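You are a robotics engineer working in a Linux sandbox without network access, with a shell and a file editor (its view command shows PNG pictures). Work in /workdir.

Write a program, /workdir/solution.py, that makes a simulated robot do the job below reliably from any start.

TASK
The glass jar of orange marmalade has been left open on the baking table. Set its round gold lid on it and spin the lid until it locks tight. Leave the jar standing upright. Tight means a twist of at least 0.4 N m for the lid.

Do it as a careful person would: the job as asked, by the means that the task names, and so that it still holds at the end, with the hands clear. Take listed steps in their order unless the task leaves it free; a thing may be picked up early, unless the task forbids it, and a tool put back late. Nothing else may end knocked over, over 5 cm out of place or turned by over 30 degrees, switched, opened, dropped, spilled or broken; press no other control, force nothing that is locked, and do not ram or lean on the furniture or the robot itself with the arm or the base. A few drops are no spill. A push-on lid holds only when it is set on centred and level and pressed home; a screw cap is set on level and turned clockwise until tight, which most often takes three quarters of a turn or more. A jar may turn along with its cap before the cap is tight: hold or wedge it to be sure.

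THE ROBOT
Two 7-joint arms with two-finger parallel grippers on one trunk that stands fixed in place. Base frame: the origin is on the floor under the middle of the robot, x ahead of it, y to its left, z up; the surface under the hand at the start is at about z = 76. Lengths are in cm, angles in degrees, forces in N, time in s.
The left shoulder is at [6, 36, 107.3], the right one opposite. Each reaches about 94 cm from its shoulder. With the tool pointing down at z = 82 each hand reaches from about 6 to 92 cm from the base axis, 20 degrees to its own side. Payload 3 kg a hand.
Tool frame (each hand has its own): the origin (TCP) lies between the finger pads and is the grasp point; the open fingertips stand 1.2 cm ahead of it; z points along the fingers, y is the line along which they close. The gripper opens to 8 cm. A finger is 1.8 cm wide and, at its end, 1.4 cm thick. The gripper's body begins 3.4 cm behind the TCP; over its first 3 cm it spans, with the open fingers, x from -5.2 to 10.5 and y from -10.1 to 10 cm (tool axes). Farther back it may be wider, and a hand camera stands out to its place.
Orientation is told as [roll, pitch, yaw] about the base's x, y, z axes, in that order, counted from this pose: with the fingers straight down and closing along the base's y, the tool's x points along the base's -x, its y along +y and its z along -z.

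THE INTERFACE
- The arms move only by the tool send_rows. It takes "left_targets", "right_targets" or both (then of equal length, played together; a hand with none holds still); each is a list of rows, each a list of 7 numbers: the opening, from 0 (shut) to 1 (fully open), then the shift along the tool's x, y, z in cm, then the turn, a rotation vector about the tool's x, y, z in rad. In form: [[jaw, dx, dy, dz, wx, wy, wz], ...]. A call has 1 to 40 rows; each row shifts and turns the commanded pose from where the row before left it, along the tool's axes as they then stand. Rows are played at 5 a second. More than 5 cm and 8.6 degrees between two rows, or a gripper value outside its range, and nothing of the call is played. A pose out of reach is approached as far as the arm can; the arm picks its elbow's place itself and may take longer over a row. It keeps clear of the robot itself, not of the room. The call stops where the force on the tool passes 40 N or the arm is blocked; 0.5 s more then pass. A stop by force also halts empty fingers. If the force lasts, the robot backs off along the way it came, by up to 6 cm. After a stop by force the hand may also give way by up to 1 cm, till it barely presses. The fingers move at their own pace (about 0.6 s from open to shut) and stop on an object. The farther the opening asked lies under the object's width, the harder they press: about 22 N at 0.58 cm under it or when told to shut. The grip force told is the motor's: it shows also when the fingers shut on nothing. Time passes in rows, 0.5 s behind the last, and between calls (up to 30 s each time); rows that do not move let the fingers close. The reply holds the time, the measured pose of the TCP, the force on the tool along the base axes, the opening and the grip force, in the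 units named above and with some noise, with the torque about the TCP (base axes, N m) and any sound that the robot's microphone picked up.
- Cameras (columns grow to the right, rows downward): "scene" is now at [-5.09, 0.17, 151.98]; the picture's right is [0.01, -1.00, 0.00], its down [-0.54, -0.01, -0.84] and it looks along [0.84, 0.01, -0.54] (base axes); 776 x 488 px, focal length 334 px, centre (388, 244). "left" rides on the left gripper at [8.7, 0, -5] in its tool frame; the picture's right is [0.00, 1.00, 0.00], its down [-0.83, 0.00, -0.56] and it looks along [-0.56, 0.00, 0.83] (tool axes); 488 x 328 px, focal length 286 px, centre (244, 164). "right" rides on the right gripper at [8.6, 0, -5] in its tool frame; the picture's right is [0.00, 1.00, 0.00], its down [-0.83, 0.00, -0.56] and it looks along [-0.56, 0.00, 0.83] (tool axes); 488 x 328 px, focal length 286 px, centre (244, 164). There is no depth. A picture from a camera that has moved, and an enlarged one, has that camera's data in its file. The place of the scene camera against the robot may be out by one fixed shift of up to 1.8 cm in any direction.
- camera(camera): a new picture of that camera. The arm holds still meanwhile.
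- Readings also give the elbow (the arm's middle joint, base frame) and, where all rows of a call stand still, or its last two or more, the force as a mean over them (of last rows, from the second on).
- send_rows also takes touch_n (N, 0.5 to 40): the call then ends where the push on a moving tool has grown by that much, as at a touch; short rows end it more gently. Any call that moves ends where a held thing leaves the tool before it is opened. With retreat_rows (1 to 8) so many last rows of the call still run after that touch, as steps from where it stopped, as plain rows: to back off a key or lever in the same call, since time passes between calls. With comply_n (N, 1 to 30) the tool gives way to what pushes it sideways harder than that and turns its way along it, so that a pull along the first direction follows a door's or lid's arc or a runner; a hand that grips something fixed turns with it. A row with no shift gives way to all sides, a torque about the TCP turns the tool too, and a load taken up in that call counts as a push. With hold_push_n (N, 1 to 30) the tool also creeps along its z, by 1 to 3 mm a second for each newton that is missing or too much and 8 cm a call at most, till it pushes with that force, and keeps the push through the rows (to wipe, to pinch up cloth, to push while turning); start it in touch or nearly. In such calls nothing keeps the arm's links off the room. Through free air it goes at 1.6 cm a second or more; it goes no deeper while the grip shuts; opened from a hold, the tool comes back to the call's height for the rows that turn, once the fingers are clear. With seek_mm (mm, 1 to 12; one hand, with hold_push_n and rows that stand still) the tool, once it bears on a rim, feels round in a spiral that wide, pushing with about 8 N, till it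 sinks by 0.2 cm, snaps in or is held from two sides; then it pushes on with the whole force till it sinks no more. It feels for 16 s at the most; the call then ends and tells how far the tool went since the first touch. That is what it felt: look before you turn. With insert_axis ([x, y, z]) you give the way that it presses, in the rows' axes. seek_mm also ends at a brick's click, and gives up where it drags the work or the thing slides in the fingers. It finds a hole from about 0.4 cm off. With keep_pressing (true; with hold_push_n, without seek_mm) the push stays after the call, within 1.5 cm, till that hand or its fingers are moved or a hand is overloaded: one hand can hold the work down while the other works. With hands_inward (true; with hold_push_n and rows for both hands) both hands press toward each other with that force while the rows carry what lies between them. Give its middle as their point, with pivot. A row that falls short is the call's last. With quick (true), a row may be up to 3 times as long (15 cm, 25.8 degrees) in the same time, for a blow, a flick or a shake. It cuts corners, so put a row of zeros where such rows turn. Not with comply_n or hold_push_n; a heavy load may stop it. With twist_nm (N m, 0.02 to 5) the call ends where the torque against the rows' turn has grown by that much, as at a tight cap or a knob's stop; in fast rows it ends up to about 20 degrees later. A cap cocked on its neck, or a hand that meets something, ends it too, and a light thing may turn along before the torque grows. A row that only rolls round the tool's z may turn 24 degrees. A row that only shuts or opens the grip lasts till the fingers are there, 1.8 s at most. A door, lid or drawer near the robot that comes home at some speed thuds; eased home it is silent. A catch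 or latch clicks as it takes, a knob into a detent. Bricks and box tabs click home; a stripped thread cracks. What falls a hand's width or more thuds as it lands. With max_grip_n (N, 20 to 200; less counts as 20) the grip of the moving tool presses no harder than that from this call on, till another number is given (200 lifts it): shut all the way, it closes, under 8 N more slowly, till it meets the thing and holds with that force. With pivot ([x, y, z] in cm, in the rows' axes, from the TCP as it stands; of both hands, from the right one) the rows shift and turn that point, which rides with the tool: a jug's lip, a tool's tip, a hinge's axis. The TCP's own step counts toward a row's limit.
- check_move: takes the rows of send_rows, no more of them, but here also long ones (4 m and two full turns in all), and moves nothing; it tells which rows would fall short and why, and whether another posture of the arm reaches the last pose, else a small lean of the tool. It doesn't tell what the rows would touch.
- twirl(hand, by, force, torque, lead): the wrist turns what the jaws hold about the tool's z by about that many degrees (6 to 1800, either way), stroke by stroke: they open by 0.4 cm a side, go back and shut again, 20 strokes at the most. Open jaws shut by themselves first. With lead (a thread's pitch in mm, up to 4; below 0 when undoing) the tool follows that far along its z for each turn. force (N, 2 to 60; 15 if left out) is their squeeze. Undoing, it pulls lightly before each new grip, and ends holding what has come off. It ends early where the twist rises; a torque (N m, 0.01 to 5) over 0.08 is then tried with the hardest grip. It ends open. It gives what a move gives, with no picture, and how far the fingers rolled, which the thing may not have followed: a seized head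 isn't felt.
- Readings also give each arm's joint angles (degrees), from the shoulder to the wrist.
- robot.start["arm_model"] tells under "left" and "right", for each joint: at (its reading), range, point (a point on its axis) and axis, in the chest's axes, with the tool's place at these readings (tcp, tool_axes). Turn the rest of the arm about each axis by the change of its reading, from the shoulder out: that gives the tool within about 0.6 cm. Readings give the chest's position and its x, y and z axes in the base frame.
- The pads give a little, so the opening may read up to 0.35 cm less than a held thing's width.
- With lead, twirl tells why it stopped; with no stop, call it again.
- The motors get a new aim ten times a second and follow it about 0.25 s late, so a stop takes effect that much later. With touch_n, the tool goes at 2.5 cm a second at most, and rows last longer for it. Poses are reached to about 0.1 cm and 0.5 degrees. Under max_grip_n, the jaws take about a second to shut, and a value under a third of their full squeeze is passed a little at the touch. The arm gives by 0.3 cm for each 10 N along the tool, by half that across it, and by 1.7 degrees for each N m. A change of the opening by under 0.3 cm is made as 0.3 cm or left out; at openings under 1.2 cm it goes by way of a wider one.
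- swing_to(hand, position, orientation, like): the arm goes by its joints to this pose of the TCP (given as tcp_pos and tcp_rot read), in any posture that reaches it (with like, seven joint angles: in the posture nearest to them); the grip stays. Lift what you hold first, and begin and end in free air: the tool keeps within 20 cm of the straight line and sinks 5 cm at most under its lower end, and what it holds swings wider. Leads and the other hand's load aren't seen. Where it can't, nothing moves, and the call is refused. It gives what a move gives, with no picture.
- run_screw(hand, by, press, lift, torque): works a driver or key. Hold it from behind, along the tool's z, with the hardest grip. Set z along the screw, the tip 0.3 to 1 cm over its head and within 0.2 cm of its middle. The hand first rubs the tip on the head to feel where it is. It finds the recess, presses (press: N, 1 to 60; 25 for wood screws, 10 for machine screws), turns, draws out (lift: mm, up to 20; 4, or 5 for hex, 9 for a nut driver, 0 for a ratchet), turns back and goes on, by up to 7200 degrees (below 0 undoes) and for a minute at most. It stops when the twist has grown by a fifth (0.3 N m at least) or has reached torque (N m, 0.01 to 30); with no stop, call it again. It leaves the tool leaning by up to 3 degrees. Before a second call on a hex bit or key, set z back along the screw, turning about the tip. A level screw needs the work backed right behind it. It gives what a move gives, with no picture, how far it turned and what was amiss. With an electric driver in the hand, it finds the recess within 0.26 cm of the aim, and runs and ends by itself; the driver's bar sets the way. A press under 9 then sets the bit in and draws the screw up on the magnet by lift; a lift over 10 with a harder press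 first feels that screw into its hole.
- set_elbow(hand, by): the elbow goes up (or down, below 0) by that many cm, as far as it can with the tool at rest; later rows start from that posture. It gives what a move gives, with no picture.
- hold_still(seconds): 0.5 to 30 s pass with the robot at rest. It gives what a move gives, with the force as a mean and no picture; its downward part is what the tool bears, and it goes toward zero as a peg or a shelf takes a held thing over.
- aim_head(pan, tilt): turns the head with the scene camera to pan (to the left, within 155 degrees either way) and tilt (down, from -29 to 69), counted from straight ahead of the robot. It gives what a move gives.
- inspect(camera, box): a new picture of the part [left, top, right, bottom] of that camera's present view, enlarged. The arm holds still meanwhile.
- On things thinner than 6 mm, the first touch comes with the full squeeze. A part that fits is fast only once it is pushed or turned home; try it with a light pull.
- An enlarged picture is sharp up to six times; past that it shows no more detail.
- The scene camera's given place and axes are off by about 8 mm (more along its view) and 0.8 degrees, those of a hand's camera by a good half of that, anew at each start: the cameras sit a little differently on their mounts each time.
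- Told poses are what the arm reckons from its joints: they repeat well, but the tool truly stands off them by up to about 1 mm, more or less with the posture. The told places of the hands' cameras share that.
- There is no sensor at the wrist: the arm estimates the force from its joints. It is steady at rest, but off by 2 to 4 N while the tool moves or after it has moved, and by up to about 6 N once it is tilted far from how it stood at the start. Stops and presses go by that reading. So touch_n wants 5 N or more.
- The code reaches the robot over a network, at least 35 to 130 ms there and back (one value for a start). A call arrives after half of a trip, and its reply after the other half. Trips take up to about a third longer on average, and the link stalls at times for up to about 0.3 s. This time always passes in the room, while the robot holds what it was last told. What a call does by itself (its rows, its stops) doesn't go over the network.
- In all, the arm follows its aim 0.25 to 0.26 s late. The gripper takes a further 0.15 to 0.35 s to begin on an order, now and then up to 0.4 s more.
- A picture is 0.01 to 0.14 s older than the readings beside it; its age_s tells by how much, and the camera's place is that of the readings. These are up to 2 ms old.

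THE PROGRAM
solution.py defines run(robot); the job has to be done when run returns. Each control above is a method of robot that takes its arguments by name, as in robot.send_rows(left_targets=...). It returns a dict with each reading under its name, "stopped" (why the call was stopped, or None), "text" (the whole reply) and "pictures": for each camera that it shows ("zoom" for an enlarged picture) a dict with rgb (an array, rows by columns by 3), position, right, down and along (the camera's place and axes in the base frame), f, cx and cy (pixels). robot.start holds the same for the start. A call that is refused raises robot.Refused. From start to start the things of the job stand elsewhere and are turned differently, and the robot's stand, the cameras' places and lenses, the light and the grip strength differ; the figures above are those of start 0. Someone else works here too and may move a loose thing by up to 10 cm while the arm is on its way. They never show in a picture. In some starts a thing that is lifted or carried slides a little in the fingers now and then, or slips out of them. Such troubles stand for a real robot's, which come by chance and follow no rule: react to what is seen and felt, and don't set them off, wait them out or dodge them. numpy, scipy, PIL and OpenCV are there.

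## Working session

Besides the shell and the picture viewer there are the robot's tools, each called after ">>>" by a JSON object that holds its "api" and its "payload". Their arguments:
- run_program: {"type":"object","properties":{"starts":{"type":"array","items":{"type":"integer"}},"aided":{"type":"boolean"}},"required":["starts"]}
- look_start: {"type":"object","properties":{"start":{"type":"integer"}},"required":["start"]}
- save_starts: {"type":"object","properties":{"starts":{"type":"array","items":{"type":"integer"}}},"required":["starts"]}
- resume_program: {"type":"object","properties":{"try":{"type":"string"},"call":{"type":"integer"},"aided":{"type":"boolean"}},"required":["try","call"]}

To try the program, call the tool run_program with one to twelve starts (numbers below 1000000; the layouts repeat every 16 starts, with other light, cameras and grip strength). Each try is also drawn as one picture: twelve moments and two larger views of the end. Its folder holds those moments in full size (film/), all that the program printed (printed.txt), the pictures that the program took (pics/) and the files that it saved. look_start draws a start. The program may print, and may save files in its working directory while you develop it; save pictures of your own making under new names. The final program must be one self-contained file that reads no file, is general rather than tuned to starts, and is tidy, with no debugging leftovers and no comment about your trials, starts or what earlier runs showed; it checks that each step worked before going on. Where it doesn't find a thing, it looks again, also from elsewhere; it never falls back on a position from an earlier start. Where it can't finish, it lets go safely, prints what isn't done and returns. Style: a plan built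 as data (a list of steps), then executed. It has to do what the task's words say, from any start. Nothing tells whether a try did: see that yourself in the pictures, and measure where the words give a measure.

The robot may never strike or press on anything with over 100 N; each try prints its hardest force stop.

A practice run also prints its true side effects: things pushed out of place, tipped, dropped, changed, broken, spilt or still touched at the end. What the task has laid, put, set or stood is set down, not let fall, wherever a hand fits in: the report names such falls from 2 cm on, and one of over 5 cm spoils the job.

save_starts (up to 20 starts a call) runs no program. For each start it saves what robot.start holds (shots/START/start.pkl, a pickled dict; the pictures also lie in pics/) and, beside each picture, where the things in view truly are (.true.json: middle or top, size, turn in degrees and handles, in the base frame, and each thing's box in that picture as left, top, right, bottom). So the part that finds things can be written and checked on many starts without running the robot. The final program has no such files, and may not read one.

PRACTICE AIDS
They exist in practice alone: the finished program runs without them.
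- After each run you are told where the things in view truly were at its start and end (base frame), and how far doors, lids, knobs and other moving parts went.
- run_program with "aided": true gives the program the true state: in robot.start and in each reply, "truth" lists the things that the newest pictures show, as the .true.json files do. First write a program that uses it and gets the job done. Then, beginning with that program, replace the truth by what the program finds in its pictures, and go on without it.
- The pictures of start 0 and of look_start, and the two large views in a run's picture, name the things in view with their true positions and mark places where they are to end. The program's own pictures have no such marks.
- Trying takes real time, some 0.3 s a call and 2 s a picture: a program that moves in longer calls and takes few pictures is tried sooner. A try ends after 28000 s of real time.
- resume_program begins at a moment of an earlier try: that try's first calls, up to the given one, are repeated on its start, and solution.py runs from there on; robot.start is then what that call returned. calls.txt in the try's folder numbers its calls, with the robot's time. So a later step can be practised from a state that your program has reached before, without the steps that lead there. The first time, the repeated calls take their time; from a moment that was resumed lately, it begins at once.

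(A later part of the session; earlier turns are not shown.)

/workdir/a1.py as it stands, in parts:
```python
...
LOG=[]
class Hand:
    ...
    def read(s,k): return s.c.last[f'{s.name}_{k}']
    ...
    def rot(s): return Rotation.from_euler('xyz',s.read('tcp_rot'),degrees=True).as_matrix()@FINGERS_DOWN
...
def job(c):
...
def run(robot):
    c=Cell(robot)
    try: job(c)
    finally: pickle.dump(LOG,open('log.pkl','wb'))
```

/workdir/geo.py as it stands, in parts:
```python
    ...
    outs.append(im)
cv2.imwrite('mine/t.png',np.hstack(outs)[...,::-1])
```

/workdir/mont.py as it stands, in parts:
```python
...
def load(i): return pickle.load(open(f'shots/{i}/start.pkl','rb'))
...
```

>>> {"api": "run_program", "payload": {"starts": [1,2,6], "aided": true}}

```text
start 1: the program ran to its end; ended at 110 s after 86 calls; force stops 0; side effects: none; picture: runs/010_start1/film.png
truly, at the start (base frame, cm): jam jar middle [79.1, 31.9, 81.1], turned 85.0 degrees
truly, at the end (base frame, cm): jam jar middle [79.5, 31.8, 81.1], turned 85.0 degrees; lid middle [79.5, 31.8, 85.9], turned 25.0 degrees; spare baking tray middle [102.5, 49.0, 77.4], turned -92.0 degrees; dough ball middle [100.0, 13.4, 77.4]; dough ball middle [104.9, 13.3, 77.4]; dough ball middle [101.2, 9.1, 77.3]
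, -10.6, 58.1, -80.2]  
# tq 0.61
t=90.1 right [64.17, 11.1, 86.95] [0.4, -0.1, 121.6] F [3.1, -1.7, -1.9] T [0.11, 0.53, 0.95] gap 5.95 39.4 q [31.0, 50.2, 11.4, 73.1, -10.2, 58.1, -77.8]  
# tight left [('jam jar', [64.1, 11.1, 81.2], 84.0, 0), ('lid', [64.1, 11.1, 86.0], 24.0, 0)]
# tq 0.65
t=91.2 right [64.15, 11.09, 86.93] [0.4, 0.0, 120.0] F [0.9, -3.1, -0.2] T [-0.07, 0.77, 1.12] gap 5.95 39.4 q [31.2, 50.2, 11.1, 73.0, -10.0, 58.1, -76.2]  
# tq 0.89
t=92.2 right [64.2, 11.06, 86.99] [0.2, 0.0, 117.5] F [1.3, -4.4, -1.6] T [-0.04, 0.46, 1.32] gap 6.0 40.2 q [31.4, 50.0, 10.7, 73.2, -9.7, 57.9, -73.9]  
# tight left [('jam jar', [64.1, 11.2, 81.2], 83.0, 0), ('lid', [64.1, 11.2, 86.0], 22.0, 0)]
# tq 1.12
t=93.5 right [64.15, 11.09, 86.99] [0.2, 0.0, 115.5] F [2.4, -0.2, -1.4] T [0.06, 0.21, 0.14] gap 7.99 0.1 q [31.7, 50.0, 10.4, 73.3, -9.4, 57.8, -72.0]  
t=94.9 right [64.19, 11.1, 97.92] [0.1, 0.0, 115.5] F [0.9, 0.9, -2.1] T [-0.22, 0.11, 0.08] gap 7.99 0.0 q [31.2, 42.8, 11.7, 69.4, -8.5, 68.8, -72.5]  
# closed left [('jam jar', [64.1, 11.1, 81.1], 85.0, 0), ('lid', [64.1, 11.1, 85.9], 24.0, 0)]
# closed right [('jam jar', [64.1, 11.1, 81.1], 85.0, 0), ('lid', [64.1, 11.1, 85.9], 24.0, 0)]
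t=97.9 right [58.17, -20.06, 101.98] [0.0, 0.0, 60.3] F [2.3, 1.2, 0.6] T [-0.23, 0.23, 0.36] gap 7.99 0.0 q [16.1, 2.8, 0.9, 123.0, 0.0, 54.2, -43.4]  
t=98.9 left [63.8, 11.75, 82.22] [-76.6, 90.0, 37.6] F [2.2, -0.8, -5.5] T [-0.07, 0.22, -0.36] gap 7.13 39.9 q [-7.8, 45.1, 15.8, 117.4, 113.9, 71.9, 11.9]  
t=103.9 left [79.1, 32.4, 82.36] [-82.7, 90.0, 31.5] F [0.8, -0.4, -2.9] T [0.06, 0.2, -0.1] gap 7.13 40.3 q [-16.6, 61.5, 5.7, 81.8, 95.4, 79.8, 35.8]  
# jarback left [('jam jar', [79.4, 31.8, 81.9], 85.0, 0), ('lid', [79.4, 31.8, 86.7], 24.0, 0)]
t=105.2 left [79.13, 32.39, 81.63] [-78.1, 90.0, 36.2] F [3.0, -1.1, -2.5] T [0.18, 0.22, -0.18] gap 7.13 40.4 q [-16.5, 62.5, 5.7, 81.0, 95.4, 79.8, 35.6]  
t=106.4 left [79.13, 32.39, 81.65] [-85.5, 90.0, 28.7] F [2.9, -0.2, 1.4] T [0.14, 0.28, -0.32] gap 7.99 0.1 q [-16.5, 62.5, 5.7, 80.9, 95.4, 79.8, 35.6]  
t=108.4 left [75.45, 40.61, 81.67] [-66.0, 90.0, 48.2] F [1.1, -0.2, 1.0] T [0.13, 0.19, -0.08] gap 7.99 0.1 q [-21.8, 60.5, 1.3, 84.6, 91.9, 87.3, 34.7]  
# end left [('jam jar', [79.5, 31.8, 81.1], 85.0, 0), ('lid', [79.5, 31.8, 85.9], 25.0, 0)]
t=109.9 left [75.37, 40.62, 93.63] [6.1, 89.9, 120.5] F [3.0, -0.8, 1.1] T [0.13, 0.2, -0.32] gap 7.99 0.1 q [-22.6, 44.7, 2.3, 94.3, 91.3, 86.5, 40.9]

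start 2: the program ran to its end; ended at 83 s after 67 calls; force stops 0; side effects: none; picture: runs/010_start2/film.png
truly, at the start (base frame, cm): jam jar middle [72.9, -1.4, 81.1], turned 23.0 degrees; lid middle [78.0, -13.0, 76.7], turned -90.0 degrees
truly, at the end (base frame, cm): jam jar middle [72.9, -1.4, 81.1], turned 22.0 degrees; lid middle [72.9, -1.4, 85.9], turned 24.0 degrees; dough ball middle [96.4, -10.2, 77.3]; dough ball middle [101.1, -5.5, 77.2]; dough ball middle [98.2, -15.6, 77.3]; tray of dough balls middle [101.6, -2.4, 77.4], turned -87.0 degrees; dough ball middle [101.1, -10.5, 77.4]; dough ball middle [102.4, -15.3, 77.4]; dough ball middle [105.7, -5.3, 77.3]; dough ball middle [105.4, -10.2, 77.2]; dough ball middle [107.0, -14.9, 77.3]; dough ball middle [109.8, -9.7, 77.3]; dough ball middle [110.2, -14.6, 77.3]
, 22.2, 71.4, -20.2, 59.6, -99.4]  
# tight left [('jam jar', [72.8, -1.4, 81.1], 22.0, 0), ('lid', [72.8, -1.4, 86.0], 35.0, 0)]
# tq 0.55
t=70.5 right [72.83, -1.37, 87.03] [-0.1, -0.1, 133.6] F [0.5, 0.8, -0.1] T [-0.11, -0.07, 0.59] gap 5.93 38.5 q [12.6, 52.5, 21.7, 71.5, -19.8, 59.5, -97.1]  
# tq 0.55
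t=71.5 right [72.84, -1.36, 87.02] [-0.1, 0.0, 131.2] F [-0.4, -0.6, -0.4] T [0.14, -0.09, 0.62] gap 5.93 38.5 q [12.9, 52.5, 21.3, 71.5, -19.5, 59.5, -94.7]  
# tight left [('jam jar', [72.8, -1.4, 81.1], 21.0, 0), ('lid', [72.8, -1.4, 86.0], 30.0, 0)]
# tq 0.59
t=72.6 right [72.84, -1.37, 87.02] [-0.1, -0.1, 129.1] F [0.1, -0.2, -0.2] T [-0.13, 0.01, 0.61] gap 5.93 39.2 q [13.1, 52.3, 21.0, 71.6, -19.1, 59.3, -92.8]  
# tq 0.66
t=73.6 right [72.83, -1.37, 87.01] [-0.1, -0.1, 126.6] F [-0.5, 1.2, 0.3] T [-0.31, -0.05, 0.64] gap 5.93 39.2 q [13.4, 52.2, 20.6, 71.7, -18.7, 59.2, -90.5]  
# tight left [('jam jar', [72.8, -1.4, 81.2], 21.0, 0), ('lid', [72.8, -1.4, 86.0], 25.0, 0)]
# tq 0.68
t=74.7 right [72.83, -1.38, 87.01] [-0.1, -0.1, 124.1] F [0.0, 0.1, 1.0] T [-0.25, 0.0, 0.65] gap 5.93 38.7 q [13.6, 52.1, 20.2, 71.7, -18.4, 59.1, -88.1]  
# tq 0.75
t=75.6 right [72.82, -1.39, 87.01] [-0.1, 0.0, 122.3] F [0.3, 0.4, 0.7] T [-0.21, 0.09, 1.07] gap 5.93 38.7 q [13.8, 52.0, 19.9, 71.8, -18.1, 59.1, -86.5]  
# tight left [('jam jar', [72.8, -1.4, 81.1], 20.0, 0), ('lid', [72.8, -1.4, 85.9], 21.0, 0)]
# tq 1.24
t=76.9 right [72.92, -1.38, 86.98] [-0.1, 0.0, 120.3] F [0.2, 0.5, 0.8] T [-0.09, 0.09, -0.06] gap 8.01 0.1 q [14.1, 52.2, 19.5, 71.4, -17.8, 59.2, -84.7]  
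t=78.3 right [72.83, -1.38, 97.99] [-0.1, 0.0, 120.3] F [0.7, 0.8, -0.6] T [-0.15, 0.06, -0.02] gap 8.01 0.0 q [13.7, 45.0, 21.2, 67.6, -15.7, 70.1, -85.8]  
# closed left [('jam jar', [72.9, -1.4, 81.1], 22.0, 0), ('lid', [72.9, -1.4, 85.9], 24.0, 0)]
# closed right [('jam jar', [72.9, -1.4, 81.1], 22.0, 0), ('lid', [72.9, -1.4, 85.9], 24.0, 0)]
t=79.6 left [72.54, -0.72, 81.63] [172.0, 90.0, -73.8] F [-1.1, -0.7, 3.4] T [0.11, 0.24, -0.03] gap 8.01 0.1 q [13.4, 56.7, 7.2, 91.5, 125.1, 65.3, 21.8]  
t=81.4 left [68.83, 7.43, 81.65] [-163.2, 90.0, -48.9] F [0.6, -1.9, 4.2] T [0.18, 0.16, 0.01] gap 8.01 0.1 q [6.7, 49.8, 5.7, 105.8, 121.0, 73.0, 18.4]  
# end left [('jam jar', [72.9, -1.4, 81.1], 22.0, 0), ('lid', [72.9, -1.4, 85.9], 24.0, 0)]
t=82.8 left [68.76, 7.54, 93.63] [41.8, 90.0, 156.2] F [-0.9, -1.0, 4.7] T [0.38, 0.23, 0.02] gap 8.01 0.0 q [6.8, 33.2, 6.3, 114.1, 120.4, 68.6, 26.1]

start 6: the program ran to its end; ended at 103 s after 83 calls; force stops 0; side effects: none; picture: runs/010_start6/film.png
truly, at the start (base frame, cm): jam jar middle [70.8, 23.6, 81.1], turned -87.0 degrees; lid middle [73.0, -13.0, 76.7], turned -90.0 degrees
truly, at the end (base frame, cm): jam jar middle [70.9, 23.4, 81.1], turned -88.0 degrees; lid middle [70.9, 23.4, 85.9], turned 24.0 degrees; spare baking tray middle [97.5, 44.0, 77.4], turned -92.0 degrees; dough ball middle [95.0, 8.4, 77.4]; dough ball middle [91.4, -10.3, 77.3]; dough ball middle [93.2, -15.6, 77.3]; dough ball middle [96.2, 4.0, 77.3]; dough ball middle [99.9, 8.3, 77.4]
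7, -80.2]  
# tq 0.71
t=85.3 right [59.96, 16.01, 87.04] [-0.1, -0.1, 126.8] F [0.3, -0.2, -0.1] T [0.04, -0.01, 0.83] gap 5.92 40.0 q [36.1, 50.1, 11.2, 73.2, -10.1, 57.6, -78.0]  
# tight left [('jam jar', [59.9, 16.0, 81.1], -89.0, 0), ('lid', [59.9, 16.0, 86.0], 26.0, 0)]
# tq 0.79
t=86.4 right [59.96, 16.01, 87.04] [0.0, 0.0, 124.3] F [0.8, -1.6, -0.1] T [0.09, -0.04, 0.76] gap 5.92 38.9 q [36.4, 50.0, 10.8, 73.2, -9.8, 57.6, -75.6]  
# tq 0.81
t=87.4 right [59.93, 16.01, 87.04] [-0.1, 0.0, 122.8] F [0.4, -1.1, -0.6] T [0.03, 0.13, 1.26] gap 5.92 39.7 q [36.6, 50.0, 10.6, 73.3, -9.6, 57.5, -74.2]  
# tight left [('jam jar', [59.9, 16.0, 81.1], -91.0, 0), ('lid', [59.9, 16.0, 85.9], 22.0, 0)]
# tq 1.29
t=88.8 right [59.94, 16.01, 87.05] [-0.1, 0.0, 120.3] F [-0.2, -1.4, -2.6] T [0.24, -0.06, 0.08] gap 7.99 0.2 q [36.9, 49.9, 10.1, 73.3, -9.2, 57.5, -71.9]  
t=90.2 right [59.93, 15.92, 98.01] [-0.1, 0.0, 120.3] F [0.1, 0.5, 0.7] T [0.03, 0.11, -0.01] gap 7.99 0.0 q [36.2, 42.6, 11.5, 69.5, -8.3, 68.6, -72.5]  
# closed left [('jam jar', [60.0, 16.0, 81.1], -88.0, 0), ('lid', [60.0, 16.0, 85.9], 24.0, 0)]
# closed right [('jam jar', [60.0, 16.0, 81.1], -88.0, 0), ('lid', [60.0, 16.0, 85.9], 24.0, 0)]
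t=93.2 right [58.24, -20.08, 101.98] [-0.1, 0.0, 60.5] F [1.0, -0.3, -0.4] T [0.04, 0.16, 0.06] gap 7.99 0.1 q [18.1, 2.9, -1.2, 123.0, 0.0, 54.1, -43.6]  
t=94.2 left [59.68, 16.64, 82.2] [-26.1, 89.9, 88.0] F [1.1, 0.0, -2.3] T [0.51, 0.07, -0.14] gap 7.07 40.1 q [-5.2, 40.1, 6.7, 126.4, 112.6, 80.5, 10.8]  
t=97.2 left [70.56, 23.99, 82.27] [-32.6, 89.9, 81.5] F [1.6, 0.9, -2.8] T [0.35, 0.1, -0.25] gap 7.07 39.6 q [-8.3, 49.4, 2.8, 105.4, 105.1, 80.6, 23.6]  
# jarback left [('jam jar', [70.9, 23.4, 81.9], -88.0, 0), ('lid', [70.9, 23.4, 86.7], 24.0, 0)]
t=98.7 left [70.62, 24.01, 81.6] [-32.2, 89.9, 81.9] F [2.7, 1.9, -1.3] T [0.59, 0.23, -0.12] gap 7.07 40.0 q [-8.4, 50.4, 2.8, 104.7, 105.1, 80.7, 23.2]  
t=99.7 left [70.62, 24.01, 81.63] [-38.0, 89.9, 76.1] F [2.0, 0.1, 2.5] T [0.45, 0.2, -0.08] gap 7.99 0.1 q [-8.4, 50.4, 2.8, 104.7, 105.1, 80.7, 23.2]  
t=101.5 left [66.9, 32.19, 81.67] [-32.6, 89.9, 81.6] F [0.2, 0.3, 3.6] T [0.61, 0.08, 0.03] gap 7.99 0.0 q [-13.5, 48.2, -2.2, 109.5, 99.1, 87.9, 22.2]  
# end left [('jam jar', [70.9, 23.4, 81.1], -88.0, 0), ('lid', [70.9, 23.4, 85.9], 24.0, 0)]
t=103.0 left [66.86, 32.19, 93.52] [9.6, 89.8, 123.8] F [0.8, 0.5, 1.1] T [0.32, 0.05, 0.05] gap 7.99 0.0 q [-13.8, 31.2, -1.7, 118.2, 98.0, 85.9, 30.5]
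```

```bash
cd /workdir; python3 - <<'E'
s=open('a1.py').read()
s=s.replace("""    try: job(c)
    finally: pickle.dump(LOG,open('log.pkl','wb'))""","""    import contextlib, traceback
    with open('trace.txt','w') as f, contextlib.redirect_stdout(f):
        try: job(c)
        except Exception: print('ERR',traceback.format_exc()[-400:])
        finally: pickle.dump(LOG,open('log.pkl','wb'))
    print(''.join(l[:160] for l in open('trace.txt') if any(k in l for k in('MOVED','LOST','ERR','assert'))))""")
open('a1.py','w').write(s)
E
cp a1.py solution.py
```

```text
(no output)
```

>>> {"api": "run_program", "payload": {"starts": [0,3,4,5,7,8,9,11,12,13,14,15], "aided": true}}

```text
start 0: the program ran to its end; ended at 90 s after 76 calls; force stops 0; side effects: none; picture: runs/011_start0/film.png
truly, at the start (base frame, cm): jam jar middle [61.0, -6.1, 81.1], turned 2.0 degrees; lid middle [73.0, -8.0, 76.7], turned -90.0 degrees; dough ball middle [95.0, 13.4, 77.4]; dough ball middle [96.2, 9.0, 77.3]; dough ball middle [91.4, -5.3, 77.3]; dough ball middle [96.1, 3.9, 77.4]; tray of dough balls middle [96.6, 2.5, 77.4], turned -87.0 degrees; dough ball middle [96.1, -0.5, 77.2]; dough ball middle [99.9, 13.3, 77.4]; dough ball middle [99.7, 9.4, 77.2]; dough ball middle [100.2, 5.3, 77.3]; dough ball middle [96.1, -5.6, 77.4]; dough ball middle [93.2, -10.6, 77.3]
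truly, at the end (base frame, cm): jam jar middle [61.0, -6.1, 81.1], turned 1.0 degrees; lid middle [61.0, -6.1, 85.9], turned -16.0 degrees; dough ball middle [93.2, -10.6, 77.3]; dough ball middle [96.1, 3.9, 77.4]; tray of dough balls middle [96.6, 2.5, 77.4], turned -87.0 degrees; dough ball middle [95.0, 13.4, 77.4]; dough ball middle [96.2, 9.0, 77.3]

start 3: the program ran to its end; ended at 108 s after 92 calls; force stops 0; side effects: none; picture: runs/011_start3/film.png
truly, at the start (base frame, cm): jam jar middle [62.3, 24.4, 81.1], turned 16.0 degrees; lid middle [73.0, -3.0, 76.7], turned -90.0 degrees
truly, at the end (base frame, cm): jam jar middle [62.4, 24.3, 81.1], turned 6.0 degrees; lid middle [62.4, 24.3, 85.9], turned 15.0 degrees; dough ball middle [95.0, 18.4, 77.4]

start 4: the program ran to its end; ended at 83 s after 68 calls; force stops 0; side effects: none; picture: runs/011_start4/film.png
truly, at the start (base frame, cm): jam jar middle [57.4, 15.3, 81.1], turned 128.0 degrees; lid middle [73.0, -8.0, 76.7], turned -90.0 degrees; dough ball middle [93.2, -10.6, 77.3]; dough ball middle [91.4, -5.3, 77.3]
truly, at the end (base frame, cm): jam jar middle [57.3, 15.2, 81.1], turned 127.0 degrees; lid middle [57.3, 15.2, 85.9], turned 24.0 degrees; dough ball middle [96.2, 9.0, 77.3]; dough ball middle [91.4, -5.3, 77.3]

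start 5: the program ran to its end; ended at 89 s after 68 calls; force stops 0; side effects: none; picture: runs/011_start5/film.png
truly, at the start (base frame, cm): jam jar middle [62.0, 11.0, 81.1], turned 72.0 degrees; lid middle [73.0, -13.0, 76.7], turned -90.0 degrees; dough ball middle [93.2, -15.6, 77.3]; dough ball middle [91.4, -10.2, 77.3]
truly, at the end (base frame, cm): jam jar middle [61.9, 11.0, 81.1], turned 69.0 degrees; lid middle [61.9, 11.0, 85.9], turned 22.0 degrees; dough ball middle [95.0, 8.4, 77.4]; dough ball middle [96.2, 4.1, 77.3]; dough ball middle [96.1, -1.1, 77.4]; dough ball middle [91.4, -10.2, 77.3]; tray of dough balls middle [96.6, -2.4, 77.4], turned -87.0 degrees; dough ball middle [96.1, -5.5, 77.2]; dough ball middle [99.7, 4.4, 77.2]; dough ball middle [100.2, 0.3, 77.3]

start 7: the program ran to its end; ended at 101 s after 78 calls; force stops 0; side effects: none; picture: runs/011_start7/film.png
truly, at the start (base frame, cm): jam jar middle [75.0, 10.3, 81.1], turned 160.0 degrees; lid middle [73.0, -3.0, 76.7], turned -90.0 degrees; dough ball middle [95.0, 18.4, 77.4]
truly, at the end (base frame, cm): jam jar middle [75.0, 10.1, 81.1], turned 159.0 degrees; lid middle [75.0, 10.1, 85.9], turned 23.0 degrees; dough ball middle [95.0, 18.4, 77.4]; dough ball middle [96.2, 14.0, 77.3]; dough ball middle [96.1, 8.9, 77.4]; dough ball middle [91.4, -0.3, 77.3]; tray of dough balls middle [96.6, 7.5, 77.4], turned -87.0 degrees; dough ball middle [99.9, 18.3, 77.4]; dough ball middle [96.1, 4.5, 77.2]; dough ball middle [99.7, 14.4, 77.2]; dough ball middle [100.2, 10.3, 77.3]; dough ball middle [96.1, -0.6, 77.4]; dough ball middle [104.0, 19.0, 77.3]; dough ball middle [100.7, 4.7, 77.3]; dough ball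 middle [93.2, -5.6, 77.3]; dough ball middle [105.2, 14.9, 77.4]

start 8: the program ran to its end; ended at 102 s after 83 calls; force stops 0; side effects: none; picture: runs/011_start8/film.png
truly, at the start (base frame, cm): jam jar middle [59.8, 26.6, 81.1], turned 147.0 degrees; lid middle [68.0, -8.0, 76.7], turned -90.0 degrees
truly, at the end (base frame, cm): jam jar middle [60.0, 26.5, 81.1], turned 146.0 degrees; lid middle [60.0, 26.5, 85.9], turned 24.0 degrees; dough ball middle [88.2, -10.6, 77.3]; dough ball middle [86.4, -5.2, 77.3]; spare baking tray middle [92.5, 49.0, 77.4], turned -92.0 degrees; dough ball middle [92.4, -10.3, 77.4]; dough ball middle [91.1, -5.5, 77.4]; dough ball middle [90.0, 13.4, 77.4]; dough piece middle [95.1, -22.1, 77.0]

start 9: the program ran to its end; ended at 92 s after 67 calls; force stops 0; side effects: none; picture: runs/011_start9/film.png
truly, at the start (base frame, cm): jam jar middle [67.1, 4.3, 81.1], turned 127.0 degrees; lid middle [73.0, -8.0, 76.7], turned -90.0 degrees; dough ball middle [95.0, 13.4, 77.4]; dough ball middle [96.2, 9.1, 77.3]; dough ball middle [96.1, 3.9, 77.4]
truly, at the end (base frame, cm): jam jar middle [67.1, 4.1, 81.1], turned 126.0 degrees; lid middle [67.1, 4.1, 85.9], turned 25.0 degrees; dough ball middle [91.4, -5.2, 77.3]; dough ball middle [96.1, 3.9, 77.4]; dough ball middle [95.0, 13.4, 77.4]; dough ball middle [96.1, -0.5, 77.2]; dough ball middle [96.2, 9.1, 77.3]; dough ball middle [93.2, -10.6, 77.3]; tray of dough balls middle [96.6, 2.6, 77.4], turned -87.0 degrees; dough ball middle [96.1, -5.5, 77.4]; dough ball middle [100.2, 5.3, 77.3]; dough ball middle [99.7, 9.4, 77.2]; dough ball middle [97.4, -10.3, 77.4]; dough ball middle [100.7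, -0.3, 77.3]; dough ball middle [99.9, 13.3, 77.4]; dough ball middle [100.4, -5.2, 77.2]

start 11: the program ran to its end; ended at 82 s after 73 calls; force stops 0; side effects: none; picture: runs/011_start11/film.png
truly, at the start (base frame, cm): jam jar middle [67.8, 1.0, 81.1], turned 170.0 degrees; lid middle [73.0, -8.0, 76.7], turned -90.0 degrees
truly, at the end (base frame, cm): jam jar middle [67.4, 0.8, 81.1], turned 161.0 degrees; lid middle [67.4, 0.8, 85.9], turned 36.0 degrees; dough ball middle [91.4, -5.3, 77.3]; dough ball middle [93.2, -10.6, 77.3]; dough ball middle [96.1, -0.5, 77.2]; dough ball middle [96.1, -5.6, 77.4]; tray of dough balls middle [96.6, 2.5, 77.4], turned -87.0 degrees; dough ball middle [97.3, -10.3, 77.4]; dough ball middle [100.4, -5.2, 77.2]; dough ball middle [102.0, -9.9, 77.3]; dough ball middle [104.8, -4.7, 77.3]; dough ball middle [105.2, -9.6, 77.3]; dough piece middle [100.1, -22.1, 77.0]

start 12: the program ran to its end; ended at 90 s after 76 calls; force stops 0; side effects: none; picture: runs/011_start12/film.png
truly, at the start (base frame, cm): jam jar middle [56.2, 13.5, 81.1], turned -142.0 degrees; lid middle [68.0, -8.0, 76.7], turned -90.0 degrees
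truly, at the end (base frame, cm): jam jar middle [56.2, 13.5, 81.1], turned -143.0 degrees; lid middle [56.2, 13.5, 85.9], turned 24.0 degrees; dough ball middle [91.2, 9.0, 77.3]; dough ball middle [86.4, -5.3, 77.3]; dough ball middle [91.1, 3.9, 77.4]; tray of dough balls middle [91.6, 2.5, 77.4], turned -87.0 degrees; dough ball middle [91.1, -0.5, 77.2]; dough ball middle [95.2, 5.3, 77.3]; dough ball middle [91.1, -5.6, 77.4]; dough ball middle [88.2, -10.6, 77.3]

start 13: the program ran to its end; ended at 80 s after 67 calls; force stops 0; side effects: none; picture: runs/011_start13/film.png
truly, at the start (base frame, cm): jam jar middle [64.9, 1.1, 81.1], turned -55.0 degrees; lid middle [78.0, -8.0, 76.7], turned -90.0 degrees; dough ball middle [100.0, 13.4, 77.4]; dough ball middle [101.2, 9.0, 77.3]; dough ball middle [101.1, 3.9, 77.4]; dough ball middle [96.4, -5.3, 77.3]; dough ball middle [104.9, 13.3, 77.4]
truly, at the end (base frame, cm): jam jar middle [64.8, 1.0, 81.1], turned -56.0 degrees; lid middle [64.8, 1.0, 85.9], turned 24.0 degrees; dough ball middle [96.4, -5.3, 77.3]; dough ball middle [98.2, -10.6, 77.3]; dough ball middle [101.1, -5.6, 77.4]; tray of dough balls middle [101.6, 2.5, 77.4], turned -87.0 degrees; dough ball middle [102.3, -10.3, 77.4]

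start 14: the program ran to its end; ended at 89 s after 76 calls; force stops 0; side effects: none; picture: runs/011_start14/film.png
truly, at the start (base frame, cm): jam jar middle [55.3, 10.6, 81.1], turned -156.0 degrees; lid middle [68.0, -8.0, 76.7], turned -90.0 degrees; dough ball middle [90.0, 13.4, 77.4]; spare baking tray middle [92.5, 49.0, 77.4], turned -92.0 degrees; dough ball middle [91.2, 9.1, 77.3]; dough ball middle [94.9, 13.3, 77.4]
truly, at the end (base frame, cm): jam jar middle [55.3, 10.6, 81.1], turned -171.0 degrees; lid middle [55.3, 10.6, 85.9], turned 9.0 degrees; dough ball middle [90.0, 13.4, 77.4]; dough ball middle [86.4, -5.2, 77.3]; dough ball middle [91.2, 9.1, 77.3]; dough ball middle [91.1, 3.9, 77.4]; dough ball middle [91.1, -0.5, 77.2]; tray of dough balls middle [91.6, 2.6, 77.4], turned -87.0 degrees; dough ball middle [88.2, -10.6, 77.3]; dough ball middle [91.1, -5.5, 77.4]; dough ball middle [94.7, 9.4, 77.2]; dough ball middle [94.9, 13.3, 77.4]

start 15: the program ran to its end; ended at 88 s after 71 calls; force stops 0; side effects: none; picture: runs/011_start15/film.png
truly, at the start (base frame, cm): jam jar middle [64.7, 6.8, 81.1], turned 65.0 degrees; lid middle [78.0, -8.0, 76.7], turned -90.0 degrees
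truly, at the end (base frame, cm): jam jar middle [64.6, 6.8, 81.1], turned 65.0 degrees; lid middle [64.6, 6.8, 85.9], turned 24.0 degrees; dough ball middle [96.4, -5.2, 77.3]; dough ball middle [100.0, 13.4, 77.4]; dough ball middle [101.1, 3.9, 77.4]; dough ball middle [101.2, 9.1, 77.3]; dough ball middle [101.1, -0.5, 77.2]; tray of dough balls middle [101.6, 2.6, 77.4], turned -87.0 degrees; dough ball middle [98.2, -10.6, 77.3]; dough ball middle [101.1, -5.5, 77.4]
```

```bash
cd /workdir; python3 - <<'E'
import pickle,glob,re,os,numpy as np
for d in sorted(glob.glob('runs/011_*')):
    L=pickle.load(open(d+'/log.pkl','rb')); t=open(d+'/trace.txt').read()
    T={e['tag']:e for e in L}
    rel=lambda e:(e['known']['lid']['yaw']-e['known']['jam jar']['yaw'])
    tot=(rel(T['on'])-rel(T['end']))%360
    tq=[float(x) for x in re.findall(r'# tq (\S+)',t)]
    print(d[9:],'grip',T['jarheld']['rep']['left_grip_force'],T['lidheld']['rep']['right_grip_force'],'turn',tot,'tq',tq,re.findall(r'# in hand (.*)',t), 'touchz',T['on']['rep']['right_tcp_pos'][2],set(re.findall(r'!! (.*?) STOP|!! (.*)',t))-{('','')} if 'reach' in t or 'sound' in t else '')
E
```

```text
start0 grip 22.1 21.7 turn 270.0 tq [0.38, 0.5, 0.6, 0.74, 0.71, 0.74, 0.7, 0.54, 0.38, 0.62, 0.82, 0.89, 0.74, 0.8] ['[-0.05  0.01 -0.96] 0'] touchz 87.2 
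start11 grip 38.4 37.7 turn 270.0 tq [0.57, 0.7, 0.62, 0.73, 0.76, 0.92, 0.77, 0.69, 0.9, 0.99, 1.0, 1.01] ['[-0.05  0.   -0.81] 0'] touchz 87.04 
start12 grip 21.6 21.0 turn 269.0 tq [0.32, 0.65, 0.64, 0.73, 0.7, 0.68, 0.76, 0.83, 0.92, 0.93, 0.89, 0.55, 0.77, 0.71] ['[ 0.06  0.01 -0.94] 0'] touchz 87.24 
start13 grip 42.8 42.5 turn 270.0 tq [0.58, 0.64, 0.71, 0.77, 0.77, 0.76, 1.0, 1.28] ['[ 0.05  0.   -0.66] 0'] touchz 86.97 
start14 grip 26.4 26.4 turn 271.0 tq [0.53, 0.54, 0.44, 0.57, 0.64, 0.65, 0.66, 0.86, 0.86, 0.55, 0.23, 0.26, 0.53, 0.8] ['[ 0.02 -0.02 -0.7 ] 0'] touchz 86.96 
start15 grip 28.1 27.7 turn 270.0 tq [0.37, 0.38, 0.41, 0.48, 0.56, 0.5, 0.69, 0.76, 0.7, 0.98, 1.45] ['[ 0.02 -0.02 -1.06] 0'] touchz 87.27 
start3 grip 25.8 24.9 turn 270.0 tq [0.52, 0.56, 0.47, 0.44, 0.65, 0.66, 0.62, 0.62, 0.66, 1.0, 0.95, 0.99, 0.6, 0.66] ['[ 0.    0.03 -0.76] 0'] touchz 86.97 
start4 grip 32.6 32.0 turn 270.0 tq [0.39, 0.45, 0.5, 0.58, 0.65, 0.71, 0.74, 0.87, 1.08] ['[ 0.06  0.03 -0.62] 0'] touchz 86.87 
start5 grip 28.0 27.9 turn 270.0 tq [0.38, 0.57, 0.66, 0.7, 0.68, 0.7, 0.69, 0.87, 1.04] ['[ 0.02 -0.01 -0.77] 0'] touchz 87.02 
start7 grip 33.8 33.9 turn 271.0 tq [0.71, 0.88, 0.87, 0.81, 1.25] ['[-0.09  0.05 -0.72] 0'] touchz 86.99 
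start8 grip 41.1 40.9 turn 270.0 tq [0.72, 0.63, 0.67, 0.83, 0.7, 0.83, 0.96, 1.3] ['[ 0.    0.   -0.76] 1'] touchz 86.99 
start9 grip 25.0 24.6 turn 269.0 tq [0.59, 0.58, 0.66, 0.69, 0.77, 0.67, 0.88, 1.1] ['[ 0.01  0.05 -0.69] 0'] touchz 86.98 
```

```bash
cd /workdir; cat > data.py <<'E'
import pickle,glob,numpy as np,cv2
def logs(pat=('runs/010_*','runs/011_*')):
    return {d[5:]:pickle.load(open(d+'/log.pkl','rb')) for p in pat for d in sorted(glob.glob(p))}
def sheet(ims,cols,sc,out='mine/t.png',names=None):
    o=[]
    for k,i in enumerate(ims):
        c=cv2.resize(np.ascontiguousarray(i[...,::-1]),(int(ims[0].shape[1]*sc),int(ims[0].shape[0]*sc)),interpolation=cv2.INTER_AREA if sc<1 else cv2.INTER_CUBIC)
        if names: cv2.putText(c,str(names[k]),(3,12),0,0.4,(0,0,255),1)
        o.append(c)
    while len(o)%cols: o.append(o[0]*0)
    cv2.imwrite(out,np.vstack([np.hstack(o[i:i+cols]) for i in range(0,len(o),cols)]))
E
python3 - <<'E'
from data import *
D=logs(); ims=[];n=[]
for k in list(D)[0:15:3]:
    for tag,cam in (('survey','right'),('jar1','left'),('jar3','left'),('lid1','right'),('hover','left')):
        e=[e for e in D[k] if e['tag']==tag and e['cam']==cam][0]; ims.append(e['pic']['rgb']); n.append(k[4:]+' '+tag)
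sheet(ims,5,0.62,names=n)
E
```

```text
(no output)
```

View /workdir/mine/t.png

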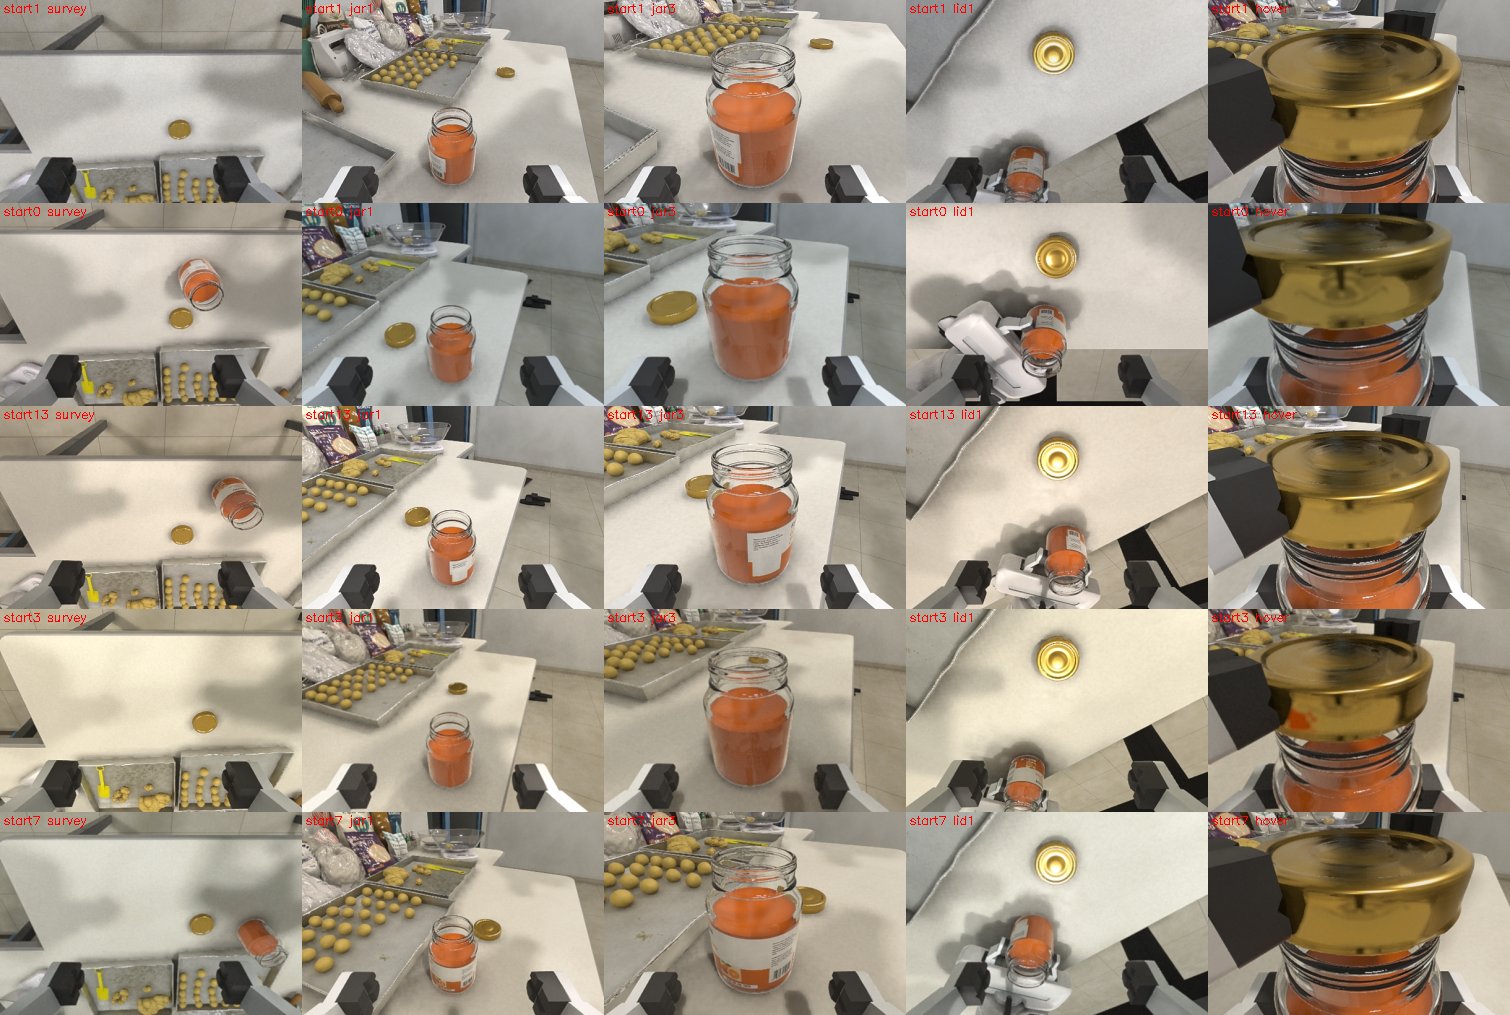

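```bash
cd /workdir; cat > vis.py <<'E'
import cv2
import numpy as np
from scipy.ndimage import map_coordinates
from scipy.optimize import minimize
from scipy.spatial.transform import Rotation

TABLE_Z = 76.0
UP = np.array([0.0, 0.0, 1.0])
FINGERS_DOWN = np.diag([-1.0, 1.0, -1.0])
def turn(rotvec): return Rotation.from_rotvec(rotvec).as_matrix()
def ramp(v,a,b): return np.clip((v-a)/(b-a),0,1)

class View:
    def __init__(self, picture, error=np.zeros(4)):
        self.picture=picture
        self.rgb=picture['rgb'].astype(np.float32)
        self.f=picture['f']; self.centre=np.array([picture['cx'],picture['cy']])-0.5
        self.told_axes=np.column_stack([picture['right'],picture['down'],picture['along']])
        self.told_origin=np.array(picture['position'],float)
        self.correct(error)
        px=self.rgb[::4,::4].reshape(-1,3); top=px.max(1)
        pale=px[(top>90)&(top<250)&(px.min(1)>0.7*top)]
        white=np.median(pale/pale.mean(1,keepdims=True),axis=0) if len(pale)>50 else np.ones(3)
        r,g,b=np.moveaxis(self.rgb/white+4,2,0).astype(np.float32)
        sat=(r-b)/r; hue=(g-b)/np.maximum(r-b,1)
        self.sat,self.hue=sat,hue
        self.gold=ramp(sat,0.12,0.6)*ramp(hue,0.4,0.58)
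        self.orange=ramp(sat,0.25,0.65)*ramp(hue,0.55,0.42)
        self.dark=-np.log(self.rgb.mean(2)+12)
    def correct(self,error):
        self.origin=self.told_origin+self.told_axes@error[:3]
        self.axes=self.told_axes@turn(UP*error[3])
    def project(self,points):
        l=(points-self.origin)@self.axes
        return self.centre+self.f*l[...,:2]/np.maximum(l[...,2:],0.3)
    def hit(self,pixel,z):
        ray=self.axes@np.r_[(np.asarray(pixel)-self.centre)/self.f,1]
        return self.origin+ray*(z-self.origin[2])/min(ray[2],-1e-3)
    def px_per_cm(self,p): return self.f/max((p-self.origin)@self.axes[:,2],1)

def sample(image,px):
    return map_coordinates(image,[px[:,1],px[:,0]],order=1,cval=np.nan)

def along_path(corners,count):
    seg=np.diff(corners,axis=0); ln=np.maximum(np.linalg.norm(seg,axis=1),1e-9); ends=np.cumsum(ln)
    s=(np.arange(count)+.5)/count*ends[-1]; i=np.searchsorted(ends,s); t=seg[i]/ln[i,None]
    return corners[i+1]-t*(ends[i]-s)[:,None], np.column_stack([t[:,1],-t[:,0]])

def contrast(image,edge,reach):
    px,n=edge
    return np.nan_to_num(sample(image,px-reach*n)-sample(image,px+reach*n))

def fit(image,edge_of,guess,unit,blurs,cap=0.5):
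    x=np.array(guess,float); unit=np.array(unit,float)
    for blur in blurs:
        soft=cv2.GaussianBlur(image,(0,0),blur*0.7)
        cost=lambda d:-np.tanh(contrast(soft,edge_of(x+d*unit),blur)/cap).mean()
        n=len(x); r=minimize(cost,np.zeros(n),method='Nelder-Mead',options=dict(initial_simplex=np.vstack([np.zeros(n),np.eye(n)*blur]),xatol=0.05*blur,fatol=1e-3))
        x=x+r.x*unit
    return x,-r.fun

PAD=np.array([[-0.87,4.02,-0.5],[-0.87,5.05,-0.5],[0.87,5.1,-0.5],[0.87,5.15,1.2],[0.87,4.1,1.2],[0.55,4.0,1.1],[0,4.0,1.2],[-0.6,4.0,0.9],[-0.3,4.0,-0.5],[-0.87,4.02,-0.5]])
def pad_edge(view,pos,rot,gap,pad=None):
    pad=PAD if pad is None else pad
    p=pad+[0,gap/2-4,0]
    parts=[along_path(view.project(q@rot.T+pos),70) for q in (p[::-1],p*[1,-1,1])]
    return [np.vstack(a) for a in zip(*parts)]
def calibrate(view,pos,rot,gap,pad=None,guess=None):
    def edge(e):
        view.correct(e); return pad_edge(view,pos,rot,gap,pad)
    if guess is not None: return fit(view.dark,edge,guess,[.03,.03,.04,.006],(1.5,),0.3)
    soft=cv2.GaussianBlur(view.dark,(0,0),3)
    grid=np.arange(-0.8,0.81,0.2)
    starts=[np.array([a,b,c,0]) for a in grid for b in grid for c in grid]
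    best=max(starts,key=lambda e:np.tanh(contrast(soft,edge(e),4)/.3).mean())
    return fit(view.dark,edge,best,[.03,.03,.04,.006],(4,2,1.2),0.3)
def rot_of(rpy): return Rotation.from_euler('xyz',rpy,degrees=True).as_matrix()@FINGERS_DOWN
def draw(view,edge,img=None,col=(0,255,0),sc=1):
    img=cv2.resize(view.picture['rgb'],None,fx=sc,fy=sc,interpolation=cv2.INTER_CUBIC) if img is None else img
    for p in edge[0]: cv2.circle(img,tuple(np.round((p+.5)*sc-.5).astype(int)),1 if sc>1 else 0,col,-1)
    return img
E
python3 - <<'E'
from data import *; from vis import *
np.set_printoptions(precision=3,suppress=True,linewidth=200)
for i in range(0,16,3):
    s=pickle.load(open(f'shots/{i}/start.pkl','rb'))
    for h in('left','right'):
        p=s['pictures'][h]; R=rot_of(s[h+'_tcp_rot']); print(i,h,(p['position']-s[h+'_tcp_pos'])@R,p['along']@R,p['right']@R,end=' | ')
    print()
D=logs(); ims=[]
import time
for k in list(D)[0:15:5]:
    for e in D[k]:
        if e['tag'] in('survey','jar1','jar3','lid1','lid2') and e['cam']!='scene':
            h=e['cam']; v=View(e['pic']); a=(np.array(e['rep'][h+'_tcp_pos']),rot_of(e['rep'][h+'_tcp_rot']),e['rep'][h+'_finger_gap'])
            t=time.time(); x,s=calibrate(v,*a); print(k,e['tag'],h,x,round(s,2),round(time.time()-t,2)); v.correct(x)
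            if e['tag']=='jar3':
                im=draw(v,pad_edge(v,*a),sc=4)[228*4:]; ims.append(np.hstack([im[:,120:640],im[:,1320:1840]]))
sheet(ims[:2],1,1)
E
```

```text
0 left [ 8.651 -0.055 -5.025] [-0.563 -0.     0.827] [-0.  1. -0.] | 0 right [ 8.6  -0.02 -5.11] [-0.564 -0.     0.826] [-0.001  1.    -0.   ] | 
3 left [ 8.57 -0.07 -5.09] [-0.563  0.001  0.827] [-0.     1.    -0.001] | 3 right [ 8.57 -0.03 -5.09] [-0.563  0.001  0.827] [-0.     1.    -0.001] | 
6 left [ 8.52  0.06 -5.09] [-0.564 -0.001  0.826] [-0.001  1.     0.   ] | 6 right [ 8.59  0.03 -5.08] [-0.565 -0.     0.825] [-0.001  1.     0.   ] | 
9 left [ 8.511 -0.01  -5.125] [-0.561 -0.     0.828] [0. 1. 0.] | 9 right [ 8.57  0.   -5.1 ] [-0.562 -0.     0.827] [-0.  1.  0.] | 
12 left [ 8.53  -0.031 -5.08 ] [-0.562  0.     0.827] [-0.001  1.    -0.001] | 12 right [ 8.38  0.02 -4.82] [-0.561 -0.     0.828] [-0.001  1.    -0.   ] | 
15 left [ 8.74  0.05 -5.13] [-0.562 -0.002  0.827] [0.    1.    0.002] | 15 right [ 8.68  0.   -5.09] [-0.563 -0.002  0.827] [0.    1.    0.002] | 
010_start1 survey left [ 0.247 -0.417  0.467  0.005] 0.57 0.16
010_start1 survey right [ 0.453 -0.109 -0.254  0.013] 0.66 0.15
010_start1 jar1 left [ 0.017 -0.381  0.337  0.007] 0.56 0.13
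010_start1 jar3 left [ 0.    -0.379  0.277  0.006] 0.56 0.15
010_start1 lid1 right [ 0.376 -0.174 -0.275  0.009] 0.51 0.17
010_start1 lid2 right [ 0.321 -0.081 -0.346  0.014] 0.68 0.16
011_start12 survey left [ 0.118 -1.027  0.496 -0.   ] 0.45 0.16
011_start12 survey right [-0.606  0.245 -1.222  0.01 ] 0.32 0.17
011_start12 jar1 left [ 0.183 -0.841  0.507  0.   ] 0.45 0.15
011_start12 jar3 left [ 0.195 -0.8    0.52   0.002] 0.46 0.15
011_start12 lid1 right [-0.338  0.434 -1.246  0.062] 0.34 0.17
011_start12 lid2 right [-0.307 -0.081 -1.784  0.011] 0.78 0.15
011_start4 survey left [ 0.028  0.1    0.516 -0.004] 0.55 0.16
011_start4 survey right [-0.354 -0.486  1.014  0.01 ] 0.49 0.15
011_start4 jar1 left [ 0.195  0.1    0.525 -0.003] 0.55 0.16
011_start4 jar3 left [ 0.231  0.123  0.571 -0.001] 0.55 0.17
011_start4 lid1 right [ 0.15  -0.512  0.365  0.045] 0.3 0.18
011_start4 lid2 right [-0.31  -0.485  0.895  0.006] 0.53 0.14
```

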